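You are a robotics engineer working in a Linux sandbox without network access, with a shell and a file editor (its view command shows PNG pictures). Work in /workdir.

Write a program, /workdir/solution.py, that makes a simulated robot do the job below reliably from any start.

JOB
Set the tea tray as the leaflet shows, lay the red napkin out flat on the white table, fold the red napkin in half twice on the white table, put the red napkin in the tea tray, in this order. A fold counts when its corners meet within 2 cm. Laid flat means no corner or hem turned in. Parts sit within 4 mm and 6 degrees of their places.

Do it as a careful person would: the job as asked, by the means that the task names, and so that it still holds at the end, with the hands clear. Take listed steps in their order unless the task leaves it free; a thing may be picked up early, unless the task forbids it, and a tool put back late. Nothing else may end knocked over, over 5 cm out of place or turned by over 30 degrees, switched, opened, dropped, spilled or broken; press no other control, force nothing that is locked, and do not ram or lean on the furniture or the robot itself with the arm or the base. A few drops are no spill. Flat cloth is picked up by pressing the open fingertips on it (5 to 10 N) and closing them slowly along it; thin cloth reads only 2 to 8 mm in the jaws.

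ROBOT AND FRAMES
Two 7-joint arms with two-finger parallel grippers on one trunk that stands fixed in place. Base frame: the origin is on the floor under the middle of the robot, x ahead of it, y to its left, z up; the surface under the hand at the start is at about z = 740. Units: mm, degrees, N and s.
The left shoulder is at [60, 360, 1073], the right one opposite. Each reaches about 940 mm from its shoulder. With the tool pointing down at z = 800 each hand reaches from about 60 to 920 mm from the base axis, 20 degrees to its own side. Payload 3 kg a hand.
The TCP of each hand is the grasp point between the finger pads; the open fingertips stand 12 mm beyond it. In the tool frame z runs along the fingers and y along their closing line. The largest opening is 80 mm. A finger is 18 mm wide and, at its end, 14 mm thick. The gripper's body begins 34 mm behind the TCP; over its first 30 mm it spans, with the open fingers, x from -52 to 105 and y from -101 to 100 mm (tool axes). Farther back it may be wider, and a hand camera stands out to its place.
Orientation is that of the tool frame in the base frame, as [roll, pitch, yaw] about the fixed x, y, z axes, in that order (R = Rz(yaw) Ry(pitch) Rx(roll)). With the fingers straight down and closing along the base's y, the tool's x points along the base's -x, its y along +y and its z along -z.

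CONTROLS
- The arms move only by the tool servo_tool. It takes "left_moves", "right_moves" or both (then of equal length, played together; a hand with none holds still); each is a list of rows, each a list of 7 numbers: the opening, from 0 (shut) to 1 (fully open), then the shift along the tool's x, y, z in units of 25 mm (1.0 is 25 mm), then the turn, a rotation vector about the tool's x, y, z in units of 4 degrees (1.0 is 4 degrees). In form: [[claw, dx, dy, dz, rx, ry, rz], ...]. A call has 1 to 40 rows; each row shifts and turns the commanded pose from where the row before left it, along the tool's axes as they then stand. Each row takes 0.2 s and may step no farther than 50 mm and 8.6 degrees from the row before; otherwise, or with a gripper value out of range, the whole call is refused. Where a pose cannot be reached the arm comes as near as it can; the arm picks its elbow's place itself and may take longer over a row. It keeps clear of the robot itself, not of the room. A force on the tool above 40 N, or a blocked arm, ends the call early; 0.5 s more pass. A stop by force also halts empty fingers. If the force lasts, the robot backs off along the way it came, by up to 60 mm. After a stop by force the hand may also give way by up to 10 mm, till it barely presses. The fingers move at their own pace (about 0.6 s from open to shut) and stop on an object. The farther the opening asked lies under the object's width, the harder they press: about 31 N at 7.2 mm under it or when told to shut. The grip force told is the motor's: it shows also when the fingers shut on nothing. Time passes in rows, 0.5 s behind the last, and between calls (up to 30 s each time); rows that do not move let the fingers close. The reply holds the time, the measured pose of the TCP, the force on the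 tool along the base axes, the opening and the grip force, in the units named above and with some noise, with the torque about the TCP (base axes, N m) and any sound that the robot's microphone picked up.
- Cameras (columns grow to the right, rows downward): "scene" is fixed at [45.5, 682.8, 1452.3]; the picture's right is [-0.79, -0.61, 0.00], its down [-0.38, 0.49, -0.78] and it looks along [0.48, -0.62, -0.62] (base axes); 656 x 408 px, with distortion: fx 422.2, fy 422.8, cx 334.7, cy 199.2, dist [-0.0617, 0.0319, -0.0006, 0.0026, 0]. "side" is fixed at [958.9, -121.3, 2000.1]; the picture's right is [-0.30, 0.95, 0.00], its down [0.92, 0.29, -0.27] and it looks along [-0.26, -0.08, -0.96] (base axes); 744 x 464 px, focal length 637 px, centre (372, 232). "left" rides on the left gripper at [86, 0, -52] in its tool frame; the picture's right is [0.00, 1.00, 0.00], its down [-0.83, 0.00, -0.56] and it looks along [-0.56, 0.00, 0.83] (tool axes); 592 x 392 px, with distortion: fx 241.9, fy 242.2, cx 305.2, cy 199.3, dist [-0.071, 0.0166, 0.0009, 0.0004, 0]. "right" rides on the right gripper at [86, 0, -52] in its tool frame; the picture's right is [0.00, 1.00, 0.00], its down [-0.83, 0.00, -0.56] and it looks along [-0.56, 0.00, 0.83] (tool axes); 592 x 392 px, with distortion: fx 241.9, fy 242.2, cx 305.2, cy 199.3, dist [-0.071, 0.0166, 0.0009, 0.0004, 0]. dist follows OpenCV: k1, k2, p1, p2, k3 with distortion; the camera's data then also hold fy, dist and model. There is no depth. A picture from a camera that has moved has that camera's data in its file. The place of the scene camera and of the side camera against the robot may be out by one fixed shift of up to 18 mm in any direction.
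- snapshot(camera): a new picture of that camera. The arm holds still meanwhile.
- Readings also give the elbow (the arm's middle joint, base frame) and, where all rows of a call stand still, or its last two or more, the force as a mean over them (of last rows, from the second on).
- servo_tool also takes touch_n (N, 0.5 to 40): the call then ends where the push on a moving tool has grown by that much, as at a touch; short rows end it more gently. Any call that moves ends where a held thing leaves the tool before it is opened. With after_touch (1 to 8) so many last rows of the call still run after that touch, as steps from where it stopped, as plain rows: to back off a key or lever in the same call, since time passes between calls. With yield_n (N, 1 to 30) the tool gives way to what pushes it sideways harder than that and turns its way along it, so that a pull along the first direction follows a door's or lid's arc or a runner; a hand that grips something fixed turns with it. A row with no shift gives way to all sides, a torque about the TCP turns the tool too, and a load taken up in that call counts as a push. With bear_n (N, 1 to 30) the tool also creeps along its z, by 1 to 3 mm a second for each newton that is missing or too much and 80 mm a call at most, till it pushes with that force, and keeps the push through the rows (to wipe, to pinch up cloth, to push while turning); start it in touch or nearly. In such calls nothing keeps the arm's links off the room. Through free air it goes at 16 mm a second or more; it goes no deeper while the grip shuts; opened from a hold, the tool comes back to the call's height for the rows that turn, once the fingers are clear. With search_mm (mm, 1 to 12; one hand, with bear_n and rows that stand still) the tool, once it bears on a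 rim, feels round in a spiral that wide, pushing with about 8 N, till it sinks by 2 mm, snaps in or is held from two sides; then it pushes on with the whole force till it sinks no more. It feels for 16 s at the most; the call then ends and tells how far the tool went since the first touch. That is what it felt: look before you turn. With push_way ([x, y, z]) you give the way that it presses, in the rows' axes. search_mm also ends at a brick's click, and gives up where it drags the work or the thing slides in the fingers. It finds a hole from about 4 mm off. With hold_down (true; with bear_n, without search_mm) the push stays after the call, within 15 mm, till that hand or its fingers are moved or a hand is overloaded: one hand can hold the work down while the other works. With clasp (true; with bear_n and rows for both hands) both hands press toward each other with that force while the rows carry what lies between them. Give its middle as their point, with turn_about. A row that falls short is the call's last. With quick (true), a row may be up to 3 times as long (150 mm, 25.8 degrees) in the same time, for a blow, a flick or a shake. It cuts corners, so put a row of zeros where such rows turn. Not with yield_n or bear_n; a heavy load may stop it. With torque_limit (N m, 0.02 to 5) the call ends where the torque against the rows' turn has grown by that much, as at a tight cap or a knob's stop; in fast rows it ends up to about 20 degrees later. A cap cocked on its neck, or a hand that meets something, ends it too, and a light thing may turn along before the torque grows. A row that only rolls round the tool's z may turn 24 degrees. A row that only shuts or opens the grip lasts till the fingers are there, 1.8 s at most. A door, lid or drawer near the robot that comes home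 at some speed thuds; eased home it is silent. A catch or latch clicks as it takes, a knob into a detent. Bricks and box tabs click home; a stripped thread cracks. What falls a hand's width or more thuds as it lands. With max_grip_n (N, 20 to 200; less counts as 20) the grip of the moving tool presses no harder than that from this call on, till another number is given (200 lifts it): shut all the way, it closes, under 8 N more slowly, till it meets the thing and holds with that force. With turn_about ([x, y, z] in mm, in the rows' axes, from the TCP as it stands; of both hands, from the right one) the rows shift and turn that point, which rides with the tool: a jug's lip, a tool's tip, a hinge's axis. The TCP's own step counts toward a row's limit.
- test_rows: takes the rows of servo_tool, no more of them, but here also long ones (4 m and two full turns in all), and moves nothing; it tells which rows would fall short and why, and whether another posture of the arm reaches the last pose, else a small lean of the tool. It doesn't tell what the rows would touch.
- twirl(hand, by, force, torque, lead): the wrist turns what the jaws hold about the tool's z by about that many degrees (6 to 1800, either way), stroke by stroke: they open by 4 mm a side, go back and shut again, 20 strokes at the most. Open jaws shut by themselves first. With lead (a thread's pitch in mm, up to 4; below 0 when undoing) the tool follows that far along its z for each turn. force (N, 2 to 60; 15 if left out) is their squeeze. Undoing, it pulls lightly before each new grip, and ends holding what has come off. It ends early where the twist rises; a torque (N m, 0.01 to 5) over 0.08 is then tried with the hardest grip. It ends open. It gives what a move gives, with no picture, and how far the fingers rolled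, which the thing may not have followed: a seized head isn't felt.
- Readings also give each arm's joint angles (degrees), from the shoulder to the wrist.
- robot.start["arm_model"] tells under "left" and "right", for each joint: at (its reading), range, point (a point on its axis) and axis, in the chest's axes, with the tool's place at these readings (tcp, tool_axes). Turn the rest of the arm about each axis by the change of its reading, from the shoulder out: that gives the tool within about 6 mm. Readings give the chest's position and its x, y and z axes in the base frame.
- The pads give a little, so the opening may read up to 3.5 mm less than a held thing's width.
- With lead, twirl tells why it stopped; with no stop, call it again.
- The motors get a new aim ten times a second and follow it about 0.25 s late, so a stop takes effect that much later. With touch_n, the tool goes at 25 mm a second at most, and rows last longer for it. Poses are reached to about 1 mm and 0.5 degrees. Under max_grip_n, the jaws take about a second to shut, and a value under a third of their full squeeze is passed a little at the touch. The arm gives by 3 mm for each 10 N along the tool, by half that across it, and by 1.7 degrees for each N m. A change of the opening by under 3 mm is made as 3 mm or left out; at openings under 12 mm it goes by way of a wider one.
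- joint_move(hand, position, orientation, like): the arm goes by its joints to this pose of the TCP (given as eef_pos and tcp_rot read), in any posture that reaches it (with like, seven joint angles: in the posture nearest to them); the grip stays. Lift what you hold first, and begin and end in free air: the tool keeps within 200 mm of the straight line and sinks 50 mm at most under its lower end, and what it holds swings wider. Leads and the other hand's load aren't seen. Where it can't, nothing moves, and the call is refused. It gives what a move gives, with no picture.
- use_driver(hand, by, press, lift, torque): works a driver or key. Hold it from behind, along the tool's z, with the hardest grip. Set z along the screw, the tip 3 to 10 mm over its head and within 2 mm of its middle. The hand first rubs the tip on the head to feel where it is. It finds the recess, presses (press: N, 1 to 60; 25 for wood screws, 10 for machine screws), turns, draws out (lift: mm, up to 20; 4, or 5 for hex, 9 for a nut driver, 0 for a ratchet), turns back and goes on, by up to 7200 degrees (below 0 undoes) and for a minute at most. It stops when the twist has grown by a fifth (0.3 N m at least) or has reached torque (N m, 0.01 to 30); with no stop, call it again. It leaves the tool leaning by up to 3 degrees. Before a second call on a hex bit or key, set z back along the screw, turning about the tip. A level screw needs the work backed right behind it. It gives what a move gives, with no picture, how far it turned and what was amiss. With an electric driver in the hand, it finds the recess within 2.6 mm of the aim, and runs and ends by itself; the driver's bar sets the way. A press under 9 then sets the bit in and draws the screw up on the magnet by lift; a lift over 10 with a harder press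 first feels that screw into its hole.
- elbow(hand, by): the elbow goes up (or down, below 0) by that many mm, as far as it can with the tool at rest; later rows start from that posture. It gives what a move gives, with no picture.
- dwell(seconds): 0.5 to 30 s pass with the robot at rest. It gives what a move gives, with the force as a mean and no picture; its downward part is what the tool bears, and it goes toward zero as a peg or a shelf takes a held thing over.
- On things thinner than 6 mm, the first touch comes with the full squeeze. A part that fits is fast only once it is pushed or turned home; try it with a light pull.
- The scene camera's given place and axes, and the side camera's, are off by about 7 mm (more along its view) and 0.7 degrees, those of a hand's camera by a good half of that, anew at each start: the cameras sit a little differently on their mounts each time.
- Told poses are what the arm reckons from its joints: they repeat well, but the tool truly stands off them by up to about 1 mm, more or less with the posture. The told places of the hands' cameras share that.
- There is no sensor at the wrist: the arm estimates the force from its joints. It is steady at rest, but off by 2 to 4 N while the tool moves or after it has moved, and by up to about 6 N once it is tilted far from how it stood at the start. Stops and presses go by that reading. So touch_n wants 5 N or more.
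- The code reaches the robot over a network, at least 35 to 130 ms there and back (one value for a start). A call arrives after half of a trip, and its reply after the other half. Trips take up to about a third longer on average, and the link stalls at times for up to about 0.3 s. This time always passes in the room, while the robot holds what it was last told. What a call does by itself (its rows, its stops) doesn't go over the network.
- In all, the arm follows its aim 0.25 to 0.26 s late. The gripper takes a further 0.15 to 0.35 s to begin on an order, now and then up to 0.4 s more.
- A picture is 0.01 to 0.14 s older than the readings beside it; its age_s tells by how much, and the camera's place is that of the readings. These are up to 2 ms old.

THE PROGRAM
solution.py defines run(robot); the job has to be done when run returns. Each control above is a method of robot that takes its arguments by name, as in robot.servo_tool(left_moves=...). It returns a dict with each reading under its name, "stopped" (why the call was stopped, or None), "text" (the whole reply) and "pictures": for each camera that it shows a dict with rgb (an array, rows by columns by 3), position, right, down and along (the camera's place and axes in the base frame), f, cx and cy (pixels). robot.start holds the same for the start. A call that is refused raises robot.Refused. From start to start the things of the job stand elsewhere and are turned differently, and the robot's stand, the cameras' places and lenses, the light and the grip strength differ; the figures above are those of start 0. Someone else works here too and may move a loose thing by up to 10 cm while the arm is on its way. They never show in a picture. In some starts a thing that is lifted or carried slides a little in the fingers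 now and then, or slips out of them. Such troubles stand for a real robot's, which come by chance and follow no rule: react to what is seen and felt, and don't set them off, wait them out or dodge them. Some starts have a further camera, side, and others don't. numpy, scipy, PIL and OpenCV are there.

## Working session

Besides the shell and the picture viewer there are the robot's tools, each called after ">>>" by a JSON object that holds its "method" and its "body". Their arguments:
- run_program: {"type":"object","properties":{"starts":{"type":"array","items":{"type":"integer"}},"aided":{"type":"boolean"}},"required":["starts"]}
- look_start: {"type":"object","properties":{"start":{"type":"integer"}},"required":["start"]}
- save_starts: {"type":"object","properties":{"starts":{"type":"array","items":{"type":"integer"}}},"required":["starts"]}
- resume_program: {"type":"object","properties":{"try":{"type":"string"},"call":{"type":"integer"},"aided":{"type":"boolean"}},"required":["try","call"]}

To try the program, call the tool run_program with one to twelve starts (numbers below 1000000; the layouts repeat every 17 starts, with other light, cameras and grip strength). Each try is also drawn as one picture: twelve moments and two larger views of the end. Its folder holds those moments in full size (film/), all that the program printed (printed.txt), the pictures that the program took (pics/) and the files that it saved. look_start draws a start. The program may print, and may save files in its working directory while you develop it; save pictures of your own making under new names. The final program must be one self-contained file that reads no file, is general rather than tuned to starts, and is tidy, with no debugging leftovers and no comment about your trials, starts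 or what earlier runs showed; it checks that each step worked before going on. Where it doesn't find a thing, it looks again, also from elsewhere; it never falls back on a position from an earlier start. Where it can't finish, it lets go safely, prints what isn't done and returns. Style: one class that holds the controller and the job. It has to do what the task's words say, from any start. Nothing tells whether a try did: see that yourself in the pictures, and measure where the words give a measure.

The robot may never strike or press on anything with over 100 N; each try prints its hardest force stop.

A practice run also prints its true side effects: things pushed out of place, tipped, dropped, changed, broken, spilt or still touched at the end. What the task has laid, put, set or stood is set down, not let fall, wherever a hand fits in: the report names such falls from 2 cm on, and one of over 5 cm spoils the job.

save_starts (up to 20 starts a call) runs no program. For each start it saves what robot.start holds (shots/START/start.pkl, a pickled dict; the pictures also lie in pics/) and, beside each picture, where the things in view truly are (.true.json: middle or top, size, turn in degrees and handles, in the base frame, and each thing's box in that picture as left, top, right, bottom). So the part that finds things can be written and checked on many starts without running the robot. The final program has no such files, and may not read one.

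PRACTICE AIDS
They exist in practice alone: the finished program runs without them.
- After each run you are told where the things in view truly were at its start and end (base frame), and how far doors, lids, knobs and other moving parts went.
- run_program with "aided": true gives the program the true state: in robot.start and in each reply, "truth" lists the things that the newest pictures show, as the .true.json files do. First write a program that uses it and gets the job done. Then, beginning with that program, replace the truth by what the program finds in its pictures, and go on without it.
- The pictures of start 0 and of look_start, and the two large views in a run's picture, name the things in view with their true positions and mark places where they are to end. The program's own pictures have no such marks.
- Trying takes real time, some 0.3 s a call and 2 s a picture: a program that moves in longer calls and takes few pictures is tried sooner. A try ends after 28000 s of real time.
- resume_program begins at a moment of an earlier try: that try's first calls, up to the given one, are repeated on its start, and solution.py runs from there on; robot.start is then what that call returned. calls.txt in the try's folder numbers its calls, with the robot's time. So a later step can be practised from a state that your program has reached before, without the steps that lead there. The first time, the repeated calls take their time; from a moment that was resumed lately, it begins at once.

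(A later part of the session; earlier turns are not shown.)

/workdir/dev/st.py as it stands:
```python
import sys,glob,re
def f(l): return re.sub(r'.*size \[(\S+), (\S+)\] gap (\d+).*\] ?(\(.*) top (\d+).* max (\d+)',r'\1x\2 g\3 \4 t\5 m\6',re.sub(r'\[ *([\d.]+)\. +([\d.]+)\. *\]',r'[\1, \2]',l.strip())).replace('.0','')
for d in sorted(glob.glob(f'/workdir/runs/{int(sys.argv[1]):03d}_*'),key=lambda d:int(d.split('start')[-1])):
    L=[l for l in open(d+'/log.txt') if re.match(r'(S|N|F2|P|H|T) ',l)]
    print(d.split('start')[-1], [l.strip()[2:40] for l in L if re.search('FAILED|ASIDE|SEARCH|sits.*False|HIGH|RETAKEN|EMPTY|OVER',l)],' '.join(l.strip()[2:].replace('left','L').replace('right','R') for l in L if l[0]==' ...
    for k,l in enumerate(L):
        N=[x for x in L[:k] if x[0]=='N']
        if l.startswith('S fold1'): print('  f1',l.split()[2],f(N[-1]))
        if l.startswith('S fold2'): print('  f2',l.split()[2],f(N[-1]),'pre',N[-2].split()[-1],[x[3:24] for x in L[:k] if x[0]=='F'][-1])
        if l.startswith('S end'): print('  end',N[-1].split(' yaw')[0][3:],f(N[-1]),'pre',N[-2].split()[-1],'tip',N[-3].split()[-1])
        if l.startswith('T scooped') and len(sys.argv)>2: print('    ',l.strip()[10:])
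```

>>> {"method": "run_program", "body": {"starts": [34,35,36,37,38,39,40,41,42,43,44,45], "aided": true}}

```text
start 34: the program ran to its end; ended at 486 s after 234 calls; force stops 0; side effects: none; picture: runs/069_start34/film.png
truly, at the start (base frame, mm): tea glass middle [531.0, 29.0, 784.0], turned -82.0 degrees; tea infuser middle [610.0, -426.0, 776.0], turned -148.0 degrees; sugar pot middle [525.0, -298.0, 768.0], turned -134.0 degrees; sugar pot lid middle [522.0, -54.0, 756.0], turned 75.0 degrees; milk jug middle [496.0, -150.0, 774.0], turned 91.0 degrees; red napkin middle [694.0, 279.0, 744.0], its own corners [[735.0, 251.0, 741.0], [798.0, 460.0, 741.0], [663.0, 246.0, 741.0], [583.0, 105.0, 741.0]], 70% lying open; white table top [775.0, -67.0, 740.0], turned 90.0 degrees; tea tray top [725.0, -112.0, 747.0], turned -90.0 degrees; tea tray middle [725.0, -160.0, 750.0], turned -90.0 degrees
truly, at the end (base frame, mm): tea glass middle [811.0, -290.0, 791.0], turned -81.0 degrees; tea infuser middle [811.0, -290.0, 811.0], turned -148.0 degrees; sugar pot middle [725.0, -290.0, 775.0], turned -133.0 degrees; sugar pot lid middle [725.0, -289.0, 811.0], turned 166.0 degrees; milk jug middle [639.0, -289.0, 781.0], turned 92.0 degrees; red napkin middle [716.0, -91.0, 752.0], its own corners [[636.0, -19.0, 748.0], [636.0, -23.0, 749.0], [641.0, -27.0, 757.0], [640.0, -28.0, 748.0]], 26% lying open; white table top [775.0, -67.0, 740.0], turned 90.0 degrees; tea tray top [725.0, -112.0, 747.0], turned -90.0 degrees; pizza box right lid wing middle [541.0, 709.0, 741.0], turned to 0.0 degrees (shut 90.0, open 0.0); pizza box right back ear middle [531.0, 840.0, 741.0], turned to 0.0 degrees (shut 90.0, open 0.0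); pizza box lid flap middle [658.0, 590.0, 741.0], turned to 0.0 degrees (shut 90.0, open 0.0); pizza box lid middle [658.0, 712.0, 741.0], turned to 0.0 degrees (shut 90.0, open 0.0)
truly, parts that move: pizza box right lid wing turns from 90 (shut) to 0 (open) degrees: 0 at the start, 0 to 0 on the way, 0 at the end; pizza box right back ear turns from 90 (shut) to 0 (open) degrees: 0 at the start, 0 to 0 on the way, 0 at the end; pizza box lid flap turns from 90 (shut) to 0 (open) degrees: 0 at the start, 0 to 0 on the way, 0 at the end; pizza box lid turns from 90 (shut) to 0 (open) degrees: 0 at the start, 0 to 0 on the way, 0 at the end; pizza box left lid wing turns from 90 (shut) to 0 (open) degrees: 0 at the start, 0 to 0 on the way, 0 at the end; pizza box back wall turns from 90 (shut) to 0 (open) degrees: -0 at the start, -0 to -0 on the way, -0 at the end

start 35: the program ran to its end; ended at 368 s after 191 calls; force stops 0; side effects: none; picture: runs/069_start35/film.png
truly, at the start (base frame, mm): tea glass middle [505.0, -33.0, 784.0], turned 56.0 degrees; tea infuser middle [534.0, -444.0, 776.0], turned 124.0 degrees; sugar pot middle [532.0, -573.0, 768.0], turned -118.0 degrees; sugar pot lid middle [513.0, -275.0, 756.0], turned -137.0 degrees; milk jug middle [499.0, -177.0, 774.0], turned 156.0 degrees; red napkin middle [755.0, 161.0, 744.0], its own corners [[794.0, 128.0, 741.0], [869.0, 336.0, 741.0], [722.0, 130.0, 741.0], [634.0, -7.0, 741.0]], 71% lying open; white table top [775.0, -167.0, 740.0], turned 90.0 degrees; tea tray top [725.0, -212.0, 747.0], turned -90.0 degrees; tea tray middle [725.0, -260.0, 750.0], turned -90.0 degrees
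truly, at the end (base frame, mm): tea glass middle [812.0, -389.0, 791.0], turned 56.0 degrees; tea infuser middle [812.0, -388.0, 811.0], turned 124.0 degrees; sugar pot middle [724.0, -389.0, 775.0], turned -119.0 degrees; sugar pot lid middle [723.0, -390.0, 811.0], turned 147.0 degrees; milk jug middle [638.0, -389.0, 781.0], turned 156.0 degrees; red napkin middle [566.0, 111.0, 738.0], its own corners [[726.0, 185.0, 742.0], [429.0, 190.0, 716.0], [441.0, 184.0, 703.0], [720.0, 179.0, 741.0]], 48% lying open; white table top [775.0, -167.0, 740.0], turned 90.0 degrees; tea tray top [725.0, -212.0, 747.0], turned -90.0 degrees
truly, parts that move: pizza box right lid wing turns from 90 (shut) to 0 (open) degrees: 0 at the start, 0 to 0 on the way, 0 at the end; pizza box right back ear turns from 90 (shut) to 0 (open) degrees: 0 at the start, 0 to 0 on the way, 0 at the end; pizza box lid turns from 90 (shut) to 0 (open) degrees: 0 at the start, 0 to 0 on the way, 0 at the end; pizza box right side turns from 90 (shut) to 0 (open) degrees: 0 at the start, 0 to 0 on the way, 0 at the end; pizza box back wall turns from 90 (shut) to 0 (open) degrees: -0 at the start, -0 to -0 on the way, -0 at the end; pizza box lid flap turns from 90 (shut) to 0 (open) degrees: 0 at the start, 0 to 0 on the way, 0 at the end; pizza box left lid wing turns from 90 (shut) to 0 (open) degrees: 0 at the start, 0 to 0 on the way, 0 at the end

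start 36: the program ran to its end; ended at 162 s after 91 calls; force stops 0; side effects: none; picture: runs/069_start36/film.png
truly, at the start (base frame, mm): tea glass middle [459.0, -109.0, 784.0], turned 72.0 degrees; tea infuser middle [479.0, -539.0, 776.0], turned -97.0 degrees; sugar pot middle [464.0, -427.0, 768.0], turned -91.0 degrees; sugar pot lid middle [456.0, -192.0, 756.0], turned 86.0 degrees; milk jug middle [457.0, -340.0, 774.0], turned -67.0 degrees; red napkin middle [684.0, 133.0, 744.0], its own corners [[712.0, 90.0, 741.0], [844.0, 268.0, 741.0], [643.0, 113.0, 741.0], [520.0, 7.0, 741.0]], 71% lying open; white table top [725.0, -217.0, 740.0], turned 90.0 degrees; tea tray top [675.0, -262.0, 747.0], turned -90.0 degrees; tea tray middle [675.0, -310.0, 750.0], turned -90.0 degrees
truly, at the end (base frame, mm): tea glass middle [761.0, -439.0, 791.0], turned 72.0 degrees; tea infuser middle [761.0, -439.0, 811.0], turned -127.0 degrees; sugar pot middle [674.0, -440.0, 775.0], turned -136.0 degrees; sugar pot lid middle [504.0, -232.0, 756.0], turned 74.0 degrees; milk jug middle [457.0, -340.0, 774.0], turned -67.0 degrees; red napkin middle [684.0, 133.0, 744.0], its own corners [[712.0, 90.0, 741.0], [844.0, 268.0, 741.0], [643.0, 113.0, 741.0], [520.0, 7.0, 741.0]], 71% lying open; white table top [725.0, -217.0, 740.0], turned 90.0 degrees; tea tray top [675.0, -262.0, 747.0], turned -90.0 degrees; tea tray middle [675.0, -310.0, 750.0], turned -90.0 degrees; pizza box right back ear middle [481.0, 690.0, 741.0], turned to 0.0 degrees (shut 90.0, open 0.0); pizza box right lid wing middle [491.0, 559.0, 741.0], turned to 0.0 degrees (shut 90.0, open 0.0); pizza box right side middle [481.0, 822.0, 741.0], turned to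 0.0 degrees (shut 90.0, open 0.0); pizza box back wall middle [608.0, 689.0, 741.0], turned to -0.0 degrees (shut 90.0, open 0.0); pizza box lid middle [608.0, 562.0, 741.0], turned to 0.0 degrees (shut 90.0, open 0.0); pizza box middle [608.0, 822.0, 741.0], turned 180.0 degrees; leaflet middle [931.0, -338.0, 873.0], turned -90.0 degrees
truly, parts that move: pizza box right back ear turns from 90 (shut) to 0 (open) degrees: 0 at the start, 0 to 0 on the way, 0 at the end; pizza box right lid wing turns from 90 (shut) to 0 (open) degrees: 0 at the start, 0 to 0 on the way, 0 at the end; pizza box right side turns from 90 (shut) to 0 (open) degrees: 0 at the start, 0 to 0 on the way, 0 at the end; pizza box back wall turns from 90 (shut) to 0 (open) degrees: -0 at the start, -0 to -0 on the way, -0 at the end; pizza box lid turns from 90 (shut) to 0 (open) degrees: 0 at the start, 0 to 0 on the way, 0 at the end; pizza box lid flap turns from 90 (shut) to 0 (open) degrees: 0 at the start, 0 to 0 on the way, 0 at the end

start 37: the program ran to its end; ended at 445 s after 222 calls; force stops 0; side effects: none; picture: runs/069_start37/film.png
truly, at the start (base frame, mm): tea glass middle [481.0, -27.0, 784.0], turned -146.0 degrees; tea infuser middle [570.0, -508.0, 776.0], turned 27.0 degrees; sugar pot middle [539.0, -332.0, 768.0], turned 103.0 degrees; sugar pot lid middle [539.0, -120.0, 756.0], turned -78.0 degrees; milk jug middle [511.0, -244.0, 774.0], turned 112.0 degrees; red napkin middle [669.0, 195.0, 744.0], its own corners [[701.0, 156.0, 741.0], [819.0, 341.0, 741.0], [630.0, 172.0, 741.0], [514.0, 59.0, 741.0]], 71% lying open; white table top [775.0, -167.0, 740.0], turned 90.0 degrees; tea tray top [725.0, -212.0, 747.0],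 turned -90.0 degrees; tea tray middle [725.0, -260.0, 750.0], turned -90.0 degrees; pizza box lid flap middle [658.0, 490.0, 741.0], turned to 0.0 degrees (shut 90.0, open 0.0)
truly, at the end (base frame, mm): tea glass middle [812.0, -389.0, 791.0], turned -143.0 degrees; tea infuser middle [813.0, -390.0, 811.0], turned 30.0 degrees; sugar pot middle [726.0, -390.0, 775.0], turned 43.0 degrees; sugar pot lid middle [726.0, -389.0, 811.0], turned -19.0 degrees; milk jug middle [638.0, -389.0, 781.0], turned 112.0 degrees; red napkin middle [714.0, -191.0, 750.0], its own corners [[639.0, -116.0, 749.0], [636.0, -122.0, 749.0], [637.0, -132.0, 759.0], [642.0, -123.0, 748.0]], 26% lying open; white table top [775.0, -167.0, 740.0], turned 90.0 degrees; tea tray top [725.0, -212.0, 747.0], turned -90.0 degrees; pizza box right lid wing middle [540.0, 609.0, 741.0], turned to 0.0 degrees (shut 90.0, open 0.0); pizza box lid middle [658.0, 613.0, 741.0], turned to 0.0 degrees (shut 90.0, open 0.0); pizza box back wall middle [658.0, 740.0, 741.0], turned to -0.0 degrees (shut 90.0, open 0.0); pizza box lid flap middle [658.0, 490.0, 741.0], turned to 0.0 degrees (shut 90.0, open 0.0)
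truly, parts that move: pizza box lid flap turns from 90 (shut) to 0 (open) degrees: 0 at the start, 0 to 0 on the way, 0 at the end; pizza box right lid wing turns from 90 (shut) to 0 (open) degrees: 0 at the start, 0 to 0 on the way, 0 at the end; pizza box lid turns from 90 (shut) to 0 (open) degrees: 0 at the start, 0 to 0 on the way, 0 at the end; pizza box back wall turns from 90 (shut) to 0 (open) degrees: -0 at the start, -0 to -0 on the way, -0 at the end; pizza box left lid wing turns from 90 (shut) to 0 (open) degrees: 0 at the start, 0 to 0 on the way, 0 at the end

start 38: the program ran to its end; ended at 501 s after 244 calls; force stops 0; side effects: none; picture: runs/069_start38/film.png
truly, at the start (base frame, mm): tea glass middle [372.0, -89.0, 784.0], turned 69.0 degrees; tea infuser middle [379.0, -534.0, 776.0], turned -179.0 degrees; sugar pot middle [490.0, -608.0, 768.0], turned -135.0 degrees; sugar pot lid middle [388.0, -200.0, 756.0], turned 163.0 degrees; milk jug middle [329.0, -315.0, 774.0], turned 27.0 degrees; red napkin middle [588.0, 85.0, 744.0], its own corners [[623.0, 48.0, 741.0], [724.0, 243.0, 741.0], [551.0, 58.0, 741.0], [447.0, -65.0, 741.0]], 70% lying open; white table top [625.0, -217.0, 740.0], turned 90.0 degrees; tea tray top [575.0, -262.0, 747.0], turned -90.0 degrees; tea tray middle [575.0, -310.0, 750.0], turned -90.0 degrees; leaflet middle [846.0, -321.0, 873.0], turned -89.0 degrees
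truly, at the end (base frame, mm): tea glass middle [662.0, -438.0, 791.0], turned 69.0 degrees; tea infuser middle [662.0, -438.0, 811.0], turned -179.0 degrees; sugar pot middle [574.0, -439.0, 775.0], turned -135.0 degrees; sugar pot lid middle [574.0, -439.0, 811.0], turned -121.0 degrees; milk jug middle [490.0, -439.0, 781.0], turned 27.0 degrees; red napkin middle [562.0, -258.0, 753.0], its own corners [[496.0, -169.0, 748.0], [490.0, -194.0, 750.0], [489.0, -201.0, 751.0], [500.0, -173.0, 748.0]], 25% lying open; white table top [625.0, -217.0, 740.0], turned 90.0 degrees; tea tray top [575.0, -262.0, 747.0], turned -90.0 degrees; pizza box right lid wing middle [390.0, 559.0, 741.0], turned to 0.0 degrees (shut 90.0, open 0.0); pizza box back wall middle [508.0, 690.0, 741.0], turned to -0.0 degrees (shut 90.0, open 0.0); pizza box lid middle [508.0, 563.0, 741.0], turned to 0.0 degrees (shut 90.0, open 0.0); tea tray middle [575.0, -310.0, 750.0], turned -90.0 degrees; pizza box lid flap middle [508.0, 440.0, 741.0], turned to 0.0 degrees (shut 90.0, open 0.0); pizza box left back ear middle [635.0, 690.0, 741.0], turned to 0.0 degrees (shut 90.0, open 0.0); pizza box left lid wing middle [625.0, 559.0, 741.0], turned to 0.0 degrees (shut 90.0, open 0.0); pizza box left side middle [635.0, 822.0, 741.0], turned to 0.0 degrees (shut 90.0, open 0.0)
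truly, parts that move: pizza box right lid wing turns from 90 (shut) to 0 (open) degrees: 0 at the start, 0 to 0 on the way, 0 at the end; pizza box back wall turns from 90 (shut) to 0 (open) degrees: -0 at the start, -0 to -0 on the way, -0 at the end; pizza box lid turns from 90 (shut) to 0 (open) degrees: 0 at the start, 0 to 0 on the way, 0 at the end; pizza box lid flap turns from 90 (shut) to 0 (open) degrees: 0 at the start, 0 to 0 on the way, 0 at the end; pizza box left lid wing turns from 90 (shut) to 0 (open) degrees: 0 at the start, 0 to 0 on the way, 0 at the end; pizza box left back ear turns from 90 (shut) to 0 (open) degrees: 0 at the start, 0 to 0 on the way, 0 at the end; pizza box left side turns from 90 (shut) to 0 (open) degrees: 0 at the start, 0 to 0 on the way, 0 at the end

start 39: the program ran to its end; ended at 406 s after 215 calls; force stops 0; side effects: none; picture: runs/069_start39/film.png
truly, at the start (base frame, mm): tea glass middle [466.0, -47.0, 784.0], turned -137.0 degrees; tea infuser middle [492.0, -502.0, 776.0], turned -153.0 degrees; sugar pot middle [471.0, -365.0, 768.0], turned -169.0 degrees; sugar pot lid middle [452.0, -154.0, 756.0], turned -41.0 degrees; milk jug middle [461.0, -252.0, 774.0], turned 153.0 degrees; red napkin middle [624.0, 192.0, 744.0], its own corners [[663.0, 162.0, 741.0], [733.0, 370.0, 741.0], [591.0, 160.0, 741.0], [507.0, 21.0, 741.0]], 71% lying open; white table top [725.0, -167.0, 740.0], turned 90.0 degrees; tea tray top [675.0, -212.0, 747.0], turned -90.0 degrees; tea tray middle [675.0, -260.0, 750.0], turned -90.0 degrees
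truly, at the end (base frame, mm): tea glass middle [760.0, -390.0, 791.0], turned -135.0 degrees; tea infuser middle [760.0, -390.0, 811.0], turned -149.0 degrees; sugar pot middle [676.0, -389.0, 775.0], turned 147.0 degrees; sugar pot lid middle [675.0, -389.0, 811.0], turned 34.0 degrees; milk jug middle [588.0, -390.0, 781.0], turned 153.0 degrees; red napkin middle [489.0, 28.0, 732.0], its own corners [[641.0, 105.0, 743.0], [382.0, 103.0, 676.0], [401.0, 95.0, 672.0], [635.0, 100.0, 741.0]], 41% lying open; white table top [725.0, -167.0, 740.0], turned 90.0 degrees; tea tray top [675.0, -212.0, 747.0], turned -90.0 degrees; pizza box right lid wing middle [491.0, 609.0, 741.0], turned to 0.0 degrees (shut 90.0, open 0.0); pizza box lid middle [608.0, 612.0, 741.0], turned to 0.0 degrees (shut 90.0, open 0.0); pizza box back wall middle [608.0, 739.0, 741.0], turned to -0.0 degrees (shut 90.0, open 0.0); pizza box lid flap middle [608.0, 490.0, 741.0], turned to 0.0 degrees (shut 90.0, open 0.0)
truly, parts that move: pizza box right lid wing turns from 90 (shut) to 0 (open) degrees: 0 at the start, 0 to 0 on the way, 0 at the end; pizza box lid turns from 90 (shut) to 0 (open) degrees: 0 at the start, 0 to 0 on the way, 0 at the end; pizza box lid flap turns from 90 (shut) to 0 (open) degrees: 0 at the start, 0 to 0 on the way, 0 at the end; pizza box right back ear turns from 90 (shut) to 0 (open) degrees: 0 at the start, 0 to 0 on the way, 0 at the end; pizza box back wall turns from 90 (shut) to 0 (open) degrees: -0 at the start, -0 to -0 on the way, -0 at the end; pizza box right side turns from 90 (shut) to 0 (open) degrees: 0 at the start, 0 to 0 on the way, 0 at the end; pizza box left lid wing turns from 90 (shut) to 0 (open) degrees: 0 at the start, 0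 to 0 on the way, 0 at the end

start 40: the program ran to its end; ended at 458 s after 225 calls; force stops 0; side effects: none; picture: runs/069_start40/film.png
truly, at the start (base frame, mm): tea glass middle [416.0, 10.0, 784.0], turned 124.0 degrees; tea infuser middle [437.0, -465.0, 776.0], turned 53.0 degrees; sugar pot middle [417.0, -356.0, 768.0], turned 29.0 degrees; sugar pot lid middle [424.0, -104.0, 756.0], turned 105.0 degrees; milk jug middle [437.0, -193.0, 774.0], turned 101.0 degrees; red napkin middle [546.0, 214.0, 744.0], its own corners [[584.0, 180.0, 741.0], [671.0, 381.0, 741.0], [512.0, 185.0, 741.0], [416.0, 53.0, 741.0]], 70% lying open; white table top [675.0, -117.0, 740.0], turned 90.0 degrees; tea tray top [625.0, -162.0, 747.0], turned -90.0 degrees; tea tray middle [625.0, -210.0, 750.0], turned -90.0 degrees; leaflet middle [891.0, -250.0, 873.0], turned -87.0 degrees
truly, at the end (base frame, mm): tea glass middle [711.0, -339.0, 791.0], turned 123.0 degrees; tea infuser middle [710.0, -339.0, 811.0], turned 59.0 degrees; sugar pot middle [624.0, -338.0, 775.0], turned 29.0 degrees; sugar pot lid middle [624.0, -337.0, 811.0], turned 180.0 degrees; milk jug middle [539.0, -338.0, 781.0], turned 101.0 degrees; red napkin middle [613.0, -144.0, 750.0], its own corners [[541.0, -65.0, 748.0], [541.0, -67.0, 749.0], [545.0, -75.0, 755.0], [545.0, -73.0, 748.0]], 26% lying open; white table top [675.0, -117.0, 740.0], turned 90.0 degrees; tea tray top [625.0, -161.0, 747.0], turned -90.0 degrees; pizza box right lid wing middle [440.0, 659.0, 741.0], turned to 0.0 degrees (shut 90.0, open 0.0); pizza box lid middle [558.0, 663.0, 741.0], turned to 0.0 degrees (shut 90.0, open 0.0); pizza box lid flap middle [558.0, 540.0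, 741.0], turned to 0.0 degrees (shut 90.0, open 0.0); pizza box back wall middle [558.0, 790.0, 741.0], turned to -0.0 degrees (shut 90.0, open 0.0); pizza box left lid wing middle [675.0, 659.0, 741.0], turned to 0.0 degrees (shut 90.0, open 0.0)
truly, parts that move: pizza box right lid wing turns from 90 (shut) to 0 (open) degrees: 0 at the start, 0 to 0 on the way, 0 at the end; pizza box lid turns from 90 (shut) to 0 (open) degrees: 0 at the start, 0 to 0 on the way, 0 at the end; pizza box lid flap turns from 90 (shut) to 0 (open) degrees: 0 at the start, 0 to 0 on the way, 0 at the end; pizza box back wall turns from 90 (shut) to 0 (open) degrees: -0 at the start, -0 to -0 on the way, -0 at the end; pizza box left lid wing turns from 90 (shut) to 0 (open) degrees: 0 at the start, 0 to 0 on the way, 0 at the end; pizza box left back ear turns from 90 (shut) to 0 (open) degrees: 0 at the start, 0 to 0 on the way, 0 at the end

start 41: the program ran to its end; ended at 518 s after 254 calls; force stops 0; side effects: none; picture: runs/069_start41/film.png
truly, at the start (base frame, mm): tea glass middle [322.0, 116.0, 784.0], turned -125.0 degrees; tea infuser middle [422.0, -413.0, 776.0], turned 170.0 degrees; sugar pot middle [341.0, -216.0, 768.0], turned 89.0 degrees; sugar pot lid middle [290.0, 19.0, 756.0], turned -133.0 degrees; milk jug middle [325.0, -80.0, 774.0], turned 97.0 degrees; red napkin middle [443.0, 328.0, 744.0], its own corners [[479.0, 292.0, 741.0], [579.0, 486.0, 741.0], [406.0, 302.0, 741.0], [301.0, 178.0, 741.0]], 70% lying open; white table top [575.0, -17.0, 740.0], turned 90.0 degrees; tea tray top [525.0, -62.0, 747.0], turned -90.0 degrees; tea tray middle [525.0, -110.0, 750.0], turned -90.0 degrees; leaflet middle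 [782.0, -232.0, 873.0], turned -88.0 degrees
truly, at the end (base frame, mm): tea glass middle [612.0, -238.0, 791.0], turned -126.0 degrees; tea infuser middle [612.0, -238.0, 811.0], turned 169.0 degrees; sugar pot middle [525.0, -239.0, 775.0], turned 0.0 degrees; sugar pot lid middle [524.0, -239.0, 811.0], turned -88.0 degrees; milk jug middle [438.0, -240.0, 781.0], turned 102.0 degrees; red napkin middle [511.0, -42.0, 750.0], its own corners [[438.0, 38.0, 749.0], [435.0, 33.0, 749.0], [438.0, 23.0, 755.0], [443.0, 29.0, 748.0]], 26% lying open; white table top [575.0, -17.0, 740.0], turned 90.0 degrees; tea tray top [526.0, -61.0, 747.0], turned -90.0 degrees; pizza box lid flap middle [458.0, 640.0, 741.0], turned to 0.0 degrees (shut 90.0, open 0.0); pizza box right lid wing middle [341.0, 759.0, 741.0], turned to 0.0 degrees (shut 90.0, open 0.0); pizza box lid middle [458.0, 762.0, 741.0], turned to 0.0 degrees (shut 90.0, open 0.0); pizza box left lid wing middle [575.0, 759.0, 741.0], turned to 0.0 degrees (shut 90.0, open 0.0); pizza box back wall middle [458.0, 889.0, 741.0], turned to -0.0 degrees (shut 90.0, open 0.0); pizza box left back ear middle [585.0, 890.0, 741.0], turned to 0.0 degrees (shut 90.0, open 0.0)
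truly, parts that move: pizza box lid flap turns from 90 (shut) to 0 (open) degrees: 0 at the start, 0 to 0 on the way, 0 at the end; pizza box right lid wing turns from 90 (shut) to 0 (open) degrees: 0 at the start, 0 to 0 on the way, 0 at the end; pizza box lid turns from 90 (shut) to 0 (open) degrees: 0 at the start, 0 to 0 on the way, 0 at the end; pizza box left lid wing turns from 90 (shut) to 0 (open) degrees: 0 at the start, 0 to 0 on the way, 0 at the end; pizza box back wall turns from 90 (shut) to 0 (open) degrees: -0 at the start, -0 to -0 on the way, -0 at the end; pizza box right back ear turns from 90 (shut) to 0 (open) degrees: 0 at the start, 0 to 0 on the way, 0 at the end; pizza box left back ear turns from 90 (shut) to 0 (open) degrees: 0 at the start, 0 to 0 on the way, 0 at the end

start 42: the program ran to its end; ended at 458 s after 221 calls; force stops 0; side effects: none; picture: runs/069_start42/film.png
truly, at the start (base frame, mm): tea glass middle [434.0, -35.0, 784.0], turned 114.0 degrees; tea infuser middle [467.0, -451.0, 776.0], turned 146.0 degrees; sugar pot middle [435.0, -319.0, 768.0], turned 94.0 degrees; sugar pot lid middle [401.0, -123.0, 756.0], turned 78.0 degrees; milk jug middle [443.0, -208.0, 774.0], turned -90.0 degrees; red napkin middle [637.0, 171.0, 744.0], its own corners [[671.0, 133.0, 741.0], [777.0, 326.0, 741.0], [600.0, 146.0, 741.0], [492.0, 25.0, 741.0]], 70% lying open; white table top [675.0, -117.0, 740.0], turned 90.0 degrees; tea tray top [625.0, -162.0, 747.0], turned -90.0 degrees; tea tray middle [625.0, -210.0, 750.0], turned -90.0 degrees; leaflet middle [892.0, -188.0, 873.0], turned -89.0 degrees
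truly, at the end (base frame, mm): tea glass middle [712.0, -339.0, 791.0], turned 114.0 degrees; tea infuser middle [713.0, -338.0, 811.0], turned 146.0 degrees; sugar pot middle [624.0, -340.0, 775.0], turned 65.0 degrees; sugar pot lid middle [623.0, -340.0, 811.0], turned 123.0 degrees; milk jug middle [539.0, -340.0, 781.0], turned -90.0 degrees; red napkin middle [614.0, -143.0, 750.0], its own corners [[537.0, -65.0, 748.0], [539.0, -73.0, 750.0], [539.0, -94.0, 763.0], [538.0, -73.0, 748.0]], 27% lying open; white table top [675.0, -117.0, 740.0], turned 90.0 degrees; tea tray top [625.0, -162.0, 747.0], turned -90.0 degrees; pizza box right lid wing middle [440.0, 659.0, 741.0], turned to 0.0 degrees (shut 90.0, open 0.0); pizza box right back ear middle [431.0, 790.0, 741.0], turned to 0.0 degrees (shut 90.0, open 0.0); pizza box lid middle [558.0, 663.0, 741.0], turned to 0.0 degrees (shut 90.0, open 0.0); pizza box lid flap middle [558.0, 540.0, 741.0], turned to 0.0 degrees (shut 90.0, open 0.0); pizza box back wall middle [558.0, 790.0, 741.0], turned to -0.0 degrees (shut 90.0, open 0.0); pizza box left lid wing middle [675.0, 659.0, 741.0], turned to 0.0 degrees (shut 90.0, open 0.0); pizza box right side middle [430.0, 922.0, 741.0], turned to 0.0 degrees (shut 90.0, open 0.0)
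truly, parts that move: pizza box right lid wing turns from 90 (shut) to 0 (open) degrees: 0 at the start, 0 to 0 on the way, 0 at the end; pizza box right back ear turns from 90 (shut) to 0 (open) degrees: 0 at the start, 0 to 0 on the way, 0 at the end; pizza box lid turns from 90 (shut) to 0 (open) degrees: 0 at the start, 0 to 0 on the way, 0 at the end; pizza box lid flap turns from 90 (shut) to 0 (open) degrees: 0 at the start, 0 to 0 on the way, 0 at the end; pizza box back wall turns from 90 (shut) to 0 (open) degrees: -0 at the start, -0 to -0 on the way, -0 at the end; pizza box right side turns from 90 (shut) to 0 (open) degrees: 0 at the start, 0 to 0 on the way, 0 at the end; pizza box left lid wing turns from 90 (shut) to 0 (open) degrees: 0 at the start, 0 to 0 on the way, 0 at the end; pizza box left back ear turns from 90 (shut) to 0 (open) degrees: 0 at the start, 0 to 0 on the way, 0 at the end

start 43: the program ran to its end; ended at 408 s after 212 calls; force stops 0; side effects: none; picture: runs/069_start43/film.png
truly, at the start (base frame, mm): tea glass middle [511.0, -114.0, 784.0], turned -93.0 degrees; tea infuser middle [504.0, -400.0, 776.0], turned 177.0 degrees; sugar pot middle [654.0, -578.0, 768.0], turned -51.0 degrees; sugar pot lid middle [539.0, -194.0, 756.0], turned 80.0 degrees; milk jug middle [540.0, -300.0, 774.0], turned 167.0 degrees; red napkin middle [666.0, 147.0, 744.0], its own corners [[705.0, 116.0, 741.0], [780.0, 322.0, 741.0], [633.0, 117.0, 741.0], [545.0, -21.0, 741.0]], 70% lying open; white table top [775.0, -217.0, 740.0], turned 90.0 degrees; tea tray top [725.0, -262.0, 747.0], turned -90.0 degrees; tea tray middle [725.0, -310.0, 750.0], turned -90.0 degrees; pizza box lid flap middle [658.0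, 440.0, 741.0], turned to 0.0 degrees (shut 90.0, open 0.0)
truly, at the end (base frame, mm): tea glass middle [810.0, -439.0, 791.0], turned -93.0 degrees; tea infuser middle [811.0, -439.0, 811.0], turned 177.0 degrees; sugar pot middle [726.0, -439.0, 775.0], turned -52.0 degrees; sugar pot lid middle [725.0, -439.0, 811.0], turned 141.0 degrees; milk jug middle [639.0, -439.0, 781.0], turned 166.0 degrees; red napkin middle [562.0, 112.0, 738.0], its own corners [[721.0, 186.0, 745.0], [431.0, 190.0, 708.0], [450.0, 184.0, 699.0], [715.0, 181.0, 742.0]], 46% lying open; white table top [775.0, -217.0, 740.0], turned 90.0 degrees; tea tray top [725.0, -262.0, 747.0], turned -90.0 degrees
truly, parts that move: pizza box lid flap turns from 90 (shut) to 0 (open) degrees: 0 at the start, 0 to 0 on the way, 0 at the end; pizza box right back ear turns from 90 (shut) to 0 (open) degrees: 0 at the start, 0 to 0 on the way, 0 at the end; pizza box right lid wing turns from 90 (shut) to 0 (open) degrees: 0 at the start, 0 to 0 on the way, 0 at the end; pizza box right side turns from 90 (shut) to 0 (open) degrees: 0 at the start, 0 to 0 on the way, 0 at the end; pizza box back wall turns from 90 (shut) to 0 (open) degrees: -0 at the start, -0 to -0 on the way, -0 at the end; pizza box lid turns from 90 (shut) to 0 (open) degrees: 0 at the start, 0 to 0 on the way, 0 at the end; pizza box left lid wing turns from 90 (shut) to 0 (open) degrees: 0 at the start, 0 to 0 on the way, 0 at the end

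start 44: the program ran to its end; ended at 91 s after 51 calls; force stops 0; side effects: tea infuser on the floor; picture: runs/069_start44/film.png
truly, at the start (base frame, mm): tea glass middle [419.0, 82.0, 784.0], turned -104.0 degrees; tea infuser middle [539.0, -453.0, 776.0], turned 56.0 degrees; sugar pot middle [481.0, -341.0, 768.0], turned 2.0 degrees; sugar pot lid middle [477.0, -37.0, 756.0], turned 53.0 degrees; milk jug middle [488.0, -256.0, 774.0], turned -174.0 degrees; red napkin middle [611.0, 226.0, 744.0], its own corners [[643.0, 189.0, 741.0], [757.0, 375.0, 741.0], [572.0, 202.0, 741.0], [460.0, 85.0, 741.0]], 72% lying open; white table top [725.0, -117.0, 740.0], turned 90.0 degrees; tea tray top [675.0, -162.0, 747.0], turned -90.0 degrees; tea tray middle [675.0, -210.0, 750.0], turned -90.0 degrees
truly, at the end (base frame, mm): tea glass middle [763.0, -339.0, 791.0], turned -104.0 degrees; tea infuser middle [421.0, -250.0, 25.0], turned -26.0 degrees; sugar pot middle [481.0, -341.0, 768.0], turned 2.0 degrees; sugar pot lid middle [477.0, -37.0, 756.0], turned 53.0 degrees; milk jug middle [488.0, -256.0, 774.0], turned -174.0 degrees; red napkin middle [611.0, 226.0, 744.0], its own corners [[643.0, 189.0, 741.0], [757.0, 375.0, 741.0], [572.0, 202.0, 741.0], [460.0, 85.0, 741.0]], 72% lying open; white table top [725.0, -117.0, 740.0], turned 90.0 degrees; tea tray top [675.0, -162.0, 747.0], turned -90.0 degrees; tea tray middle [675.0, -210.0, 750.0], turned -90.0 degrees; leaflet middle [944.0, -243.0, 873.0], turned -89.0 degrees; pizza box right lid wing middle [490.0, 659.0, 741.0], turned to 0.0 degrees (shut 90.0, open 0.0); pizza box lid middle [608.0, 663.0, 741.0], turned to 0.0 degrees (shut 90.0, open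 0.0); pizza box lid flap middle [608.0, 540.0, 741.0], turned to 0.0 degrees (shut 90.0, open 0.0); pizza box back wall middle [608.0, 790.0, 741.0], turned to -0.0 degrees (shut 90.0, open 0.0)
truly, parts that move: pizza box right lid wing turns from 90 (shut) to 0 (open) degrees: 0 at the start, 0 to 0 on the way, 0 at the end; pizza box lid turns from 90 (shut) to 0 (open) degrees: 0 at the start, 0 to 0 on the way, 0 at the end; pizza box lid flap turns from 90 (shut) to 0 (open) degrees: 0 at the start, 0 to 0 on the way, 0 at the end; pizza box back wall turns from 90 (shut) to 0 (open) degrees: -0 at the start, -0 to -0 on the way, -0 at the end

start 45: the program ran to its end; ended at 387 s after 200 calls; force stops 0; side effects: none; picture: runs/069_start45/film.png
truly, at the start (base frame, mm): tea glass middle [480.0, 73.0, 784.0], turned 149.0 degrees; tea infuser middle [482.0, -365.0, 776.0], turned 76.0 degrees; sugar pot middle [462.0, -239.0, 768.0], turned 86.0 degrees; sugar pot lid middle [483.0, -22.0, 756.0], turned 60.0 degrees; milk jug middle [468.0, -133.0, 774.0], turned -178.0 degrees; red napkin middle [622.0, 289.0, 744.0], its own corners [[662.0, 258.0, 741.0], [736.0, 464.0, 741.0], [589.0, 257.0, 741.0], [503.0, 120.0, 741.0]], 71% lying open; white table top [725.0, -67.0, 740.0], turned 90.0 degrees; tea tray top [675.0, -112.0, 747.0], turned -90.0 degrees; tea tray middle [675.0, -160.0, 750.0], turned -90.0 degrees
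truly, at the end (base frame, mm): tea glass middle [761.0, -289.0, 791.0], turned 150.0 degrees; tea infuser middle [761.0, -289.0, 811.0], turned 76.0 degrees; sugar pot middle [674.0, -289.0, 775.0], turned 56.0 degrees; sugar pot lid middle [674.0, -289.0, 811.0], turned 136.0 degrees; milk jug middle [588.0, -289.0, 781.0], turned -178.0 degrees; red napkin middle [520.0, 124.0, 739.0], its own corners [[682.0, 198.0, 742.0], [378.0, 202.0, 724.0], [397.0, 194.0, 708.0], [674.0, 193.0, 741.0]], 49% lying open; white table top [725.0, -67.0, 740.0], turned 90.0 degrees; tea tray top [675.0, -112.0, 747.0], turned -90.0 degrees
truly, parts that move: pizza box right lid wing turns from 90 (shut) to 0 (open) degrees: 0 at the start, 0 to 0 on the way, 0 at the end; pizza box right back ear turns from 90 (shut) to 0 (open) degrees: 0 at the start, 0 to 0 on the way, 0 at the end; pizza box lid flap turns from 90 (shut) to 0 (open) degrees: 0 at the start, 0 to 0 on the way, 0 at the end; pizza box lid turns from 90 (shut) to 0 (open) degrees: 0 at the start, 0 to 0 on the way, 0 at the end; pizza box back wall turns from 90 (shut) to 0 (open) degrees: -0 at the start, -0 to -0 on the way, -0 at the end; pizza box left lid wing turns from 90 (shut) to 0 (open) degrees: 0 at the start, 0 to 0 on the way, 0 at the end
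```

```bash
cd /workdir && python3 dev/st.py 69 x; grep -h "S FAILED" runs/069_*/log.txt
```

```text
34 ['OVER 19'] L 1.9 aim 2.3 at 3.4 R 1.9 aim 2.8 at 3.1 L 2.6 R 3.0
  f1 167 160x323 g9 (-19,-314,1) (0,0,2) (-6,9,1) (-24,-305,1) t755 m323
     left open 2.6 lean 20 (66,-6,28) (50,-24,19)
  f2 199 164x162 g8 (1,0,1) (0,0,2) (-1,-9,10) (-7,-5,1) t757 m13 pre 15 drawn 18.0 depth 32.4
     right open 3.0 lean 32 (1,0,25) (3,0,29) (1,0,25) (3,0,15)
  end [-0. 71.] 167x177 g15 (0,4,8) (0,0,9) (5,-4,17) (4,-5,8) t777 m13 pre 14 tip 14
35 ['OVER 26', 'FAILED the napkin does not slide to th'] L 2.0 aim 0.7 at 1.6 R 2.0 aim 0.8 at 1.7
  f1 155 161x322 g9 (-22,-313,2) (0,0,2) (-5,9,1) (-28,-306,1) t755 m322
36 ['OVER 26', 'SEARCH tea infuser', 'CARRY FAILED sugar pot lid', 'TAKE FAILED sugar pot lid', 'TAKE FAILED sugar pot lid', 'TAKE FAILED sugar pot lid', 'TAKE FAILED sugar pot lid', 'TAKE FAILED sugar pot lid', 'FAILED the sugar pot lid does not sit '] 
37 ['OVER 26'] L 2.1 aim 0.8 at 1.4 R 2.0 aim 1.1 at 1.9 L 2.0 R 3.2
  f1 155 160x321 g9 (-16,-311,2) (0,0,2) (-5,9,1) (-21,-306,1) t754 m320
     left open 2.0 lean 32 (60,-36,8) (38,-42,-8)
  f2 187 164x164 g9 (3,-4,2) (0,0,2) (-8,-1,11) (-3,-9,1) t759 m15 pre 15 drawn 15.0 depth 38.6
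     right open 3.2 lean 32 (-4,0,25) (3,-1,31) (11,-1,28) (-2,0,14)
  end [-4. 66.] 166x167 g8 (3,6,9) (0,0,9) (1,-10,19) (6,-1,8) t763 m19 pre 25 tip 16
38 ['OVER 19', 'ASIDE milk jug'] L 2.2 aim -0.5 at 0.6 R 2.2 aim 0.5 at 1.3 R 2.2 R 2.9
  f1 177 159x323 g10 (-14,-312,3) (0,0,2) (-7,9,1) (-18,-305,1) t754 m321
     right open 2.2 lean 20 (-67,-3,18) (-65,8,17)
  f2 211 167x162 g8 (22,1,3) (0,0,3) (-9,-1,4) (16,-3,1) t760 m31 pre 31 drawn 14.8 depth 30.4
     right open 2.9 lean 32 (-3,0,23) (15,0,15) (19,-2,12) (-1,0,17)
  end [-4. 55.] 172x172 g18 (6,25,8) (0,0,10) (-1,-7,11) (10,21,8) t773 m33 pre 33 tip 31
39 ['OVER 26', 'SEARCH tea infuser', 'FAILED the napkin does not slide to th'] L 2.1 aim 0.3 at 0.3 R 2.1 aim -0.8 at 0.1
  f1 177 158x319 g10 (-10,-311,2) (0,0,2) (-7,8,1) (-15,-304,1) t756 m319
40 ['OVER 19'] L 2.0 aim 1.3 at 1.4 R 2.0 aim 0.2 at 0.7 R 2.4 R 3.2
  f1 158 159x322 g9 (-1,-313,2) (0,0,2) (-7,9,1) (-7,-306,1) t754 m322
     right open 2.4 lean 20 (-71,19,19) (-54,33,0)
  f2 192 161x167 g13 (0,2,2) (0,0,3) (-6,-4,9) (-7,-4,1) t763 m11 pre 14 drawn 19.5 depth 33.5
     right open 3.2 lean 32 (-2,0,30) (0,0,34) (3,0,28) (0,0,17)
  end [-7. 63.] 170x166 g7 (0,2,8) (0,0,9) (4,-8,15) (4,-6,8) t767 m13 pre 15 tip 15
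41 ['OVER 26', 'HIGH milk jug 7.5', 'HIGH milk jug 8.3', 'HIGH milk jug 7.1', 'HIGH milk jug 6.1', 'HIGH milk jug 5.8', 'HIGH milk jug 5.6', 'sits milk jug True high 5.6 RETAKEN of'] L 2.0 aim 0.9 at 1.1 R 2.0 aim 1.2 at 1.9 R 2.5 R 3.1
  f1 184 159x322 g10 (-11,-312,2) (0,0,2) (-6,9,1) (-18,-303,1) t756 m321
     right open 2.5 lean 28 (-67,30,8) (-55,36,-10)
  f2 219 163x167 g12 (3,-1,2) (0,0,2) (-7,-2,14) (-5,-7,1) t761 m16 pre 23 drawn 7.5 depth 30.1 
     right open 3.1 lean 23 (-6,0,31) (-1,0,35) (3,0,33) (-3,0,17)
  end [-9. 66.] 167x169 g6 (3,5,9) (0,0,9) (3,-10,15) (8,-4,8) t762 m16 pre 17 tip 18
42 ['OVER 19'] L 1.9 aim 3.5 at 4.1 R 1.9 aim 3.1 at 3.6 R 2.2 R 3.0
  f1 154 162x320 g9 (-8,-311,2) (0,0,2) (-2,9,1) (-15,-305,1) t755 m320
     right open 2.2 lean 20 (-74,20,13) (-62,32,-10)
  f2 188 165x160 g6 (4,1,2) (0,0,3) (-19,1,8) (-1,-6,1) t764 m24 pre 24 drawn 13.5 depth 28.5
     right open 3.0 lean 32 (-3,0,29) (0,-2,30) (18,0,19) (-1,1,17)
  end [-2. 66.] 168x170 g11 (-2,8,8) (0,0,10) (0,-21,23) (-1,0,8) t767 m33 pre 33 tip 26
43 ['OVER 26', 'SEARCH sugar pot', 'FAILED the napkin does not slide to th'] L 2.3 aim 1.3 at 1.5 R 2.3 aim 1.1 at 2.7
  f1 176 159x323 g10 (-7,-312,5) (0,0,2) (-5,8,1) (-12,-305,2) t754 m320
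44 ['OVER 26', 'CARRY FAILED tea infuser', 'SEARCH tea infuser', 'FAILED the tea infuser cannot be found'] 
45 ['OVER 26', 'FAILED the napkin does not slide to th'] L 1.9 aim 0.3 at 0.8 R 1.9 aim 0.5 at 2.0
  f1 164 159x325 g9 (-16,-312,2) (0,0,2) (-6,9,1) (-21,-304,1) t755 m321
S FAILED the napkin does not slide to the table's edge
S FAILED the sugar pot lid does not sit in its place
S FAILED the napkin does not slide to the table's edge
S FAILED the napkin does not slide to the table's edge
S FAILED the tea infuser cannot be found standing
S FAILED the napkin does not slide to the table's edge
```

```bash
cd /workdir && grep -n -A14 "P hover tea infuser" runs/069_start44/log.txt | cut -c1-230 | head -40; echo; grep -n -A26 "P hover sugar pot lid" runs/069_start36/log.txt | cut -c1-230 | head -60
```

```text
34:P hover tea infuser [539.3, -453.5, 740.0] err [0.3, -0.5, 0.0] (0, 0) clear 41
35-  #31 [56] take/take right n=2 [539.5, -452.5, 832.9] [-179.9, 0.0, 179.6] F [-0.6, 1.1, 1.3] open 79.9 
36-  #32 [58] take/take right n=7 [539.6, -454.3, 811.8] [-179.9, 0.0, -179.8] F [0.1, 1.1, 1.4] open 79.9 
37-  #33 [60] take/take right n=2 [539.7, -454.3, 811.8] [-179.9, 0.0, -179.8] F [0.5, 1.0, 1.5] open 56.1 
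38-  #34 [62] carry/carry right n=4 [539.3, -454.2, 849.8] [-179.9, 0.0, -179.8] F [0.1, -0.1, -1.1] open 48.4 
39-P CARRY FAILED tea infuser
40-  #35 [65] release/set_part right n=10 [539.9, -454.1, 899.6] [-179.9, 0.0, -179.8] F [-0.8, -0.1, -1.5] open 80.1 
41-     TEXT ['heard: thud, thud']
42-  #36 [66] hover/hover right n=4 [538.8, -453.7, 856.4] [-179.9, 0.0, -179.8] F [-1.2, -0.1, -0.1] open 80.1 
43-  #37 snap right 11 hover/hover/set_part/set_tray
44-P SEARCH tea infuser
45-  #38 [69] look_from/search_part right n=7 [545.7, -351.4, 981.5] [179.7, -19.9, 179.9] F [-0.4, -0.9, -0.1] open 80.1 
46-  #39 snap right 12 look_from/search_part/search_part/hover
47-  #40 [72] look_from/search_part right n=8 [544.1, -89.7, 979.9] [180.0, -20.0, -179.8] F [-0.4, -1.3, -0.8] open 80.1 
48-  #41 snap right 13 look_from/search_part/search_part/hover

67:P hover sugar pot lid [455.5, -191.7, 740.0] err [-0.5, 0.3, 0.0] (0, 0) clear 21
68-  #59 [110] take/take right n=3 [455.9, -191.2, 791.3] [-179.7, -0.2, 179.9] F [2.2, -2.7, -0.2] open 46.0 
69-  #60 [112] take/take right n=8 [455.6, -192.0, 766.0] [179.9, -0.1, 179.9] F [1.8, -2.1, 0.0] open 46.0 
70-  #61 [113] take/take right n=2 [455.8, -191.9, 766.9] [179.9, -0.1, 179.9] F [2.1, -2.5, 1.7] open 16.7 
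71-  #62 [115] carry/carry right n=4 [455.5, -191.9, 802.4] [179.9, -0.1, 179.9] F [1.8, -2.7, -2.8] open 16.7 
72-  #63 [116] carry/carry right n=16 [528.7, -247.5, 804.6] [179.9, 0.0, -179.6] F [1.3, 0.4, -1.6] open 0.0 STOP stopped in row 6 (right hand): the held thing left the tool; the commanded pose is now the measured one
73-P CARRY FAILED sugar pot lid
74-  #64 [120] release/set_part right n=10 [528.2, -247.7, 899.8] [179.9, 0.0, -179.7] F [2.2, -1.3, -3.2] open 39.9 
75-  #65 [122] hover/hover right n=6 [455.4, -192.3, 844.8] [179.9, -0.2, -179.9] F [-0.1, -1.0, 0.1] open 47.1 
76-  #66 snap right 19 hover/hover/set_part/set_tray
77-  #67 [126] hover/hover right n=15 [505.0, -231.7, 845.1] [-180.0, 0.2, 105.1] F [3.0, -3.0, 0.4] open 47.1 
78-  #68 snap right 20 hover/hover/set_part/set_tray
79:P hover sugar pot lid [503.6, -232.5, 740.0] err [-0.4, -0.5, 0.0] (-75, 0) clear 14
80-  #69 [127] take/take right n=3 [503.7, -232.4, 791.2] [-180.0, 0.2, 105.1] F [2.5, -2.3, -0.1] open 47.1 
81-  #70 [129] take/take right n=8 [504.6, -232.0, 772.2] [179.8, -0.1, 104.7] F [1.7, -1.9, 0.5] open 47.1 STOP stopped in row 7 (right hand): the force on the tool changed by as much as was asked; the commanded pose now l
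82-P TAKE FAILED sugar pot lid
83-  #71 [132] release/set_part right n=11 [504.1, -232.2, 900.4] [179.8, -0.1, 104.7] F [1.6, -0.8, -0.8] open 39.9 
84-  #72 [133] hover/hover right n=4 [504.0, -232.6, 844.4] [179.9, -0.1, 105.3] F [1.3, -2.8, -1.4] open 46.0 
85-  #73 snap right 21 hover/hover/set_part/set_tray
86:P hover sugar pot lid [503.5, -232.7, 740.0] err [-0.5, -0.7, 0.0] (-75, 0) clear 14
87-  #74 [135] take/take right n=3 [503.6, -232.9, 791.4] [179.9, -0.1, 104.7] F [0.4, -1.1, -0.9] open 46.0 
88-  #75 [137] take/take right n=8 [504.4, -232.3, 772.1] [179.7, 0.4, 104.8] F [1.6, -1.8, -0.3] open 46.0 STOP stopped in row 7 (right hand): the force on the tool changed by as much as was asked; the commanded pose now l
89-P TAKE FAILED sugar pot lid
90-  #76 [140] release/set_part right n=11 [504.3, -232.9, 900.5] [179.7, 0.4, 104.8] F [2.4, -0.1, -3.2] open 39.9 
91-  #77 [141] hover/hover right n=4 [503.0, -232.5, 844.1] [-179.8, 0.1, 104.8] F [1.2, -1.0, 0.1] open 46.0 
92-  #78 snap right 22 hover/hover/set_part/set_tray
93:P hover sugar pot lid [503.6, -232.8, 740.0] err [-0.4, -0.8, 0.0] (-75, 0) clear 14
94-  #79 [142] take/take right n=3 [504.0, -233.3, 792.0] [179.9, -0.3, 105.3] F [0.9, -0.5, 0.6] open 46.0 
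95-  #80 [144] take/take right n=8 [503.9, -232.5, 772.1] [-180.0, 0.1, 104.8] F [1.5, -1.9, 0.3] open 46.0 STOP stopped in row 6 (right hand): the force on the tool changed by as much as was asked; the commanded pose now l
96-P TAKE FAILED sugar pot lid
97-  #81 [147] release/set_part right n=11 [503.0, -231.6, 900.2] [-180.0, 0.1, 104.8] F [3.1, -2.3, -3.2] open 39.9 
98-  #82 [148] hover/hover right n=4 [503.5, -233.2, 844.2] [180.0, 0.1, 105.3] F [0.0, -0.5, -0.8] open 46.0 
99-  #83 snap right 23 hover/hover/set_part/set_tray
100:P hover sugar pot lid [503.4, -232.8, 740.0] err [-0.6, -0.8, 0.0] (-75, 0) clear 14
101-  #84 [150] take/take right n=3 [503.9, -232.9, 792.0] [-179.7, -0.1, 104.8] F [0.5, 0.4, -1.8] open 46.0 
102-  #85 [152] take/take right n=8 [503.8, -233.0, 772.0] [179.8, 0.1, 104.8] F [1.5, 0.2, -0.1] open 46.0 STOP stopped in row 7 (right hand): the force on the tool changed by as much as was asked; the commanded pose now l
103-P TAKE FAILED sugar pot lid
104-  #86 [155] release/set_part right n=11 [503.6, -232.9, 900.2] [179.8, 0.1, 104.8] F [2.8, -0.4, -0.7] open 39.9 
105-  #87 [156] hover/hover right n=4 [503.8, -232.9, 844.7] [179.8, 0.1, 104.8] F [2.4, 0.3, -2.2] open 46.0 
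106-  #88 snap right 24 hover/hover/set_part/set_tray
107:P hover sugar pot lid [503.4, -232.7, 740.0] err [-0.6, -0.7, 0.0] (-75, 0) clear 14
108-  #89 [157] take/take right n=3 [502.7, -232.8, 791.7] [-179.7, -0.1, 105.3] F [0.6, -0.2, -0.2] open 46.0 
109-  #90 [159] take/take right n=8 [504.5, -232.6, 771.9] [179.8, 0.0, 104.9] F [2.5, -0.5, -0.4] open 46.0 STOP stopped in row 7 (right hand): the force on the tool changed by as much as was asked; the commanded pose now l
110-P TAKE FAILED sugar pot lid
111-  #91 [162] release/set_part right n=11 [504.4, -232.3, 900.0] [179.8, 0.0, 104.9] F [2.6, -0.9, -2.1] open 39.9 
112-S FAILED the sugar pot lid does not sit in its place
```

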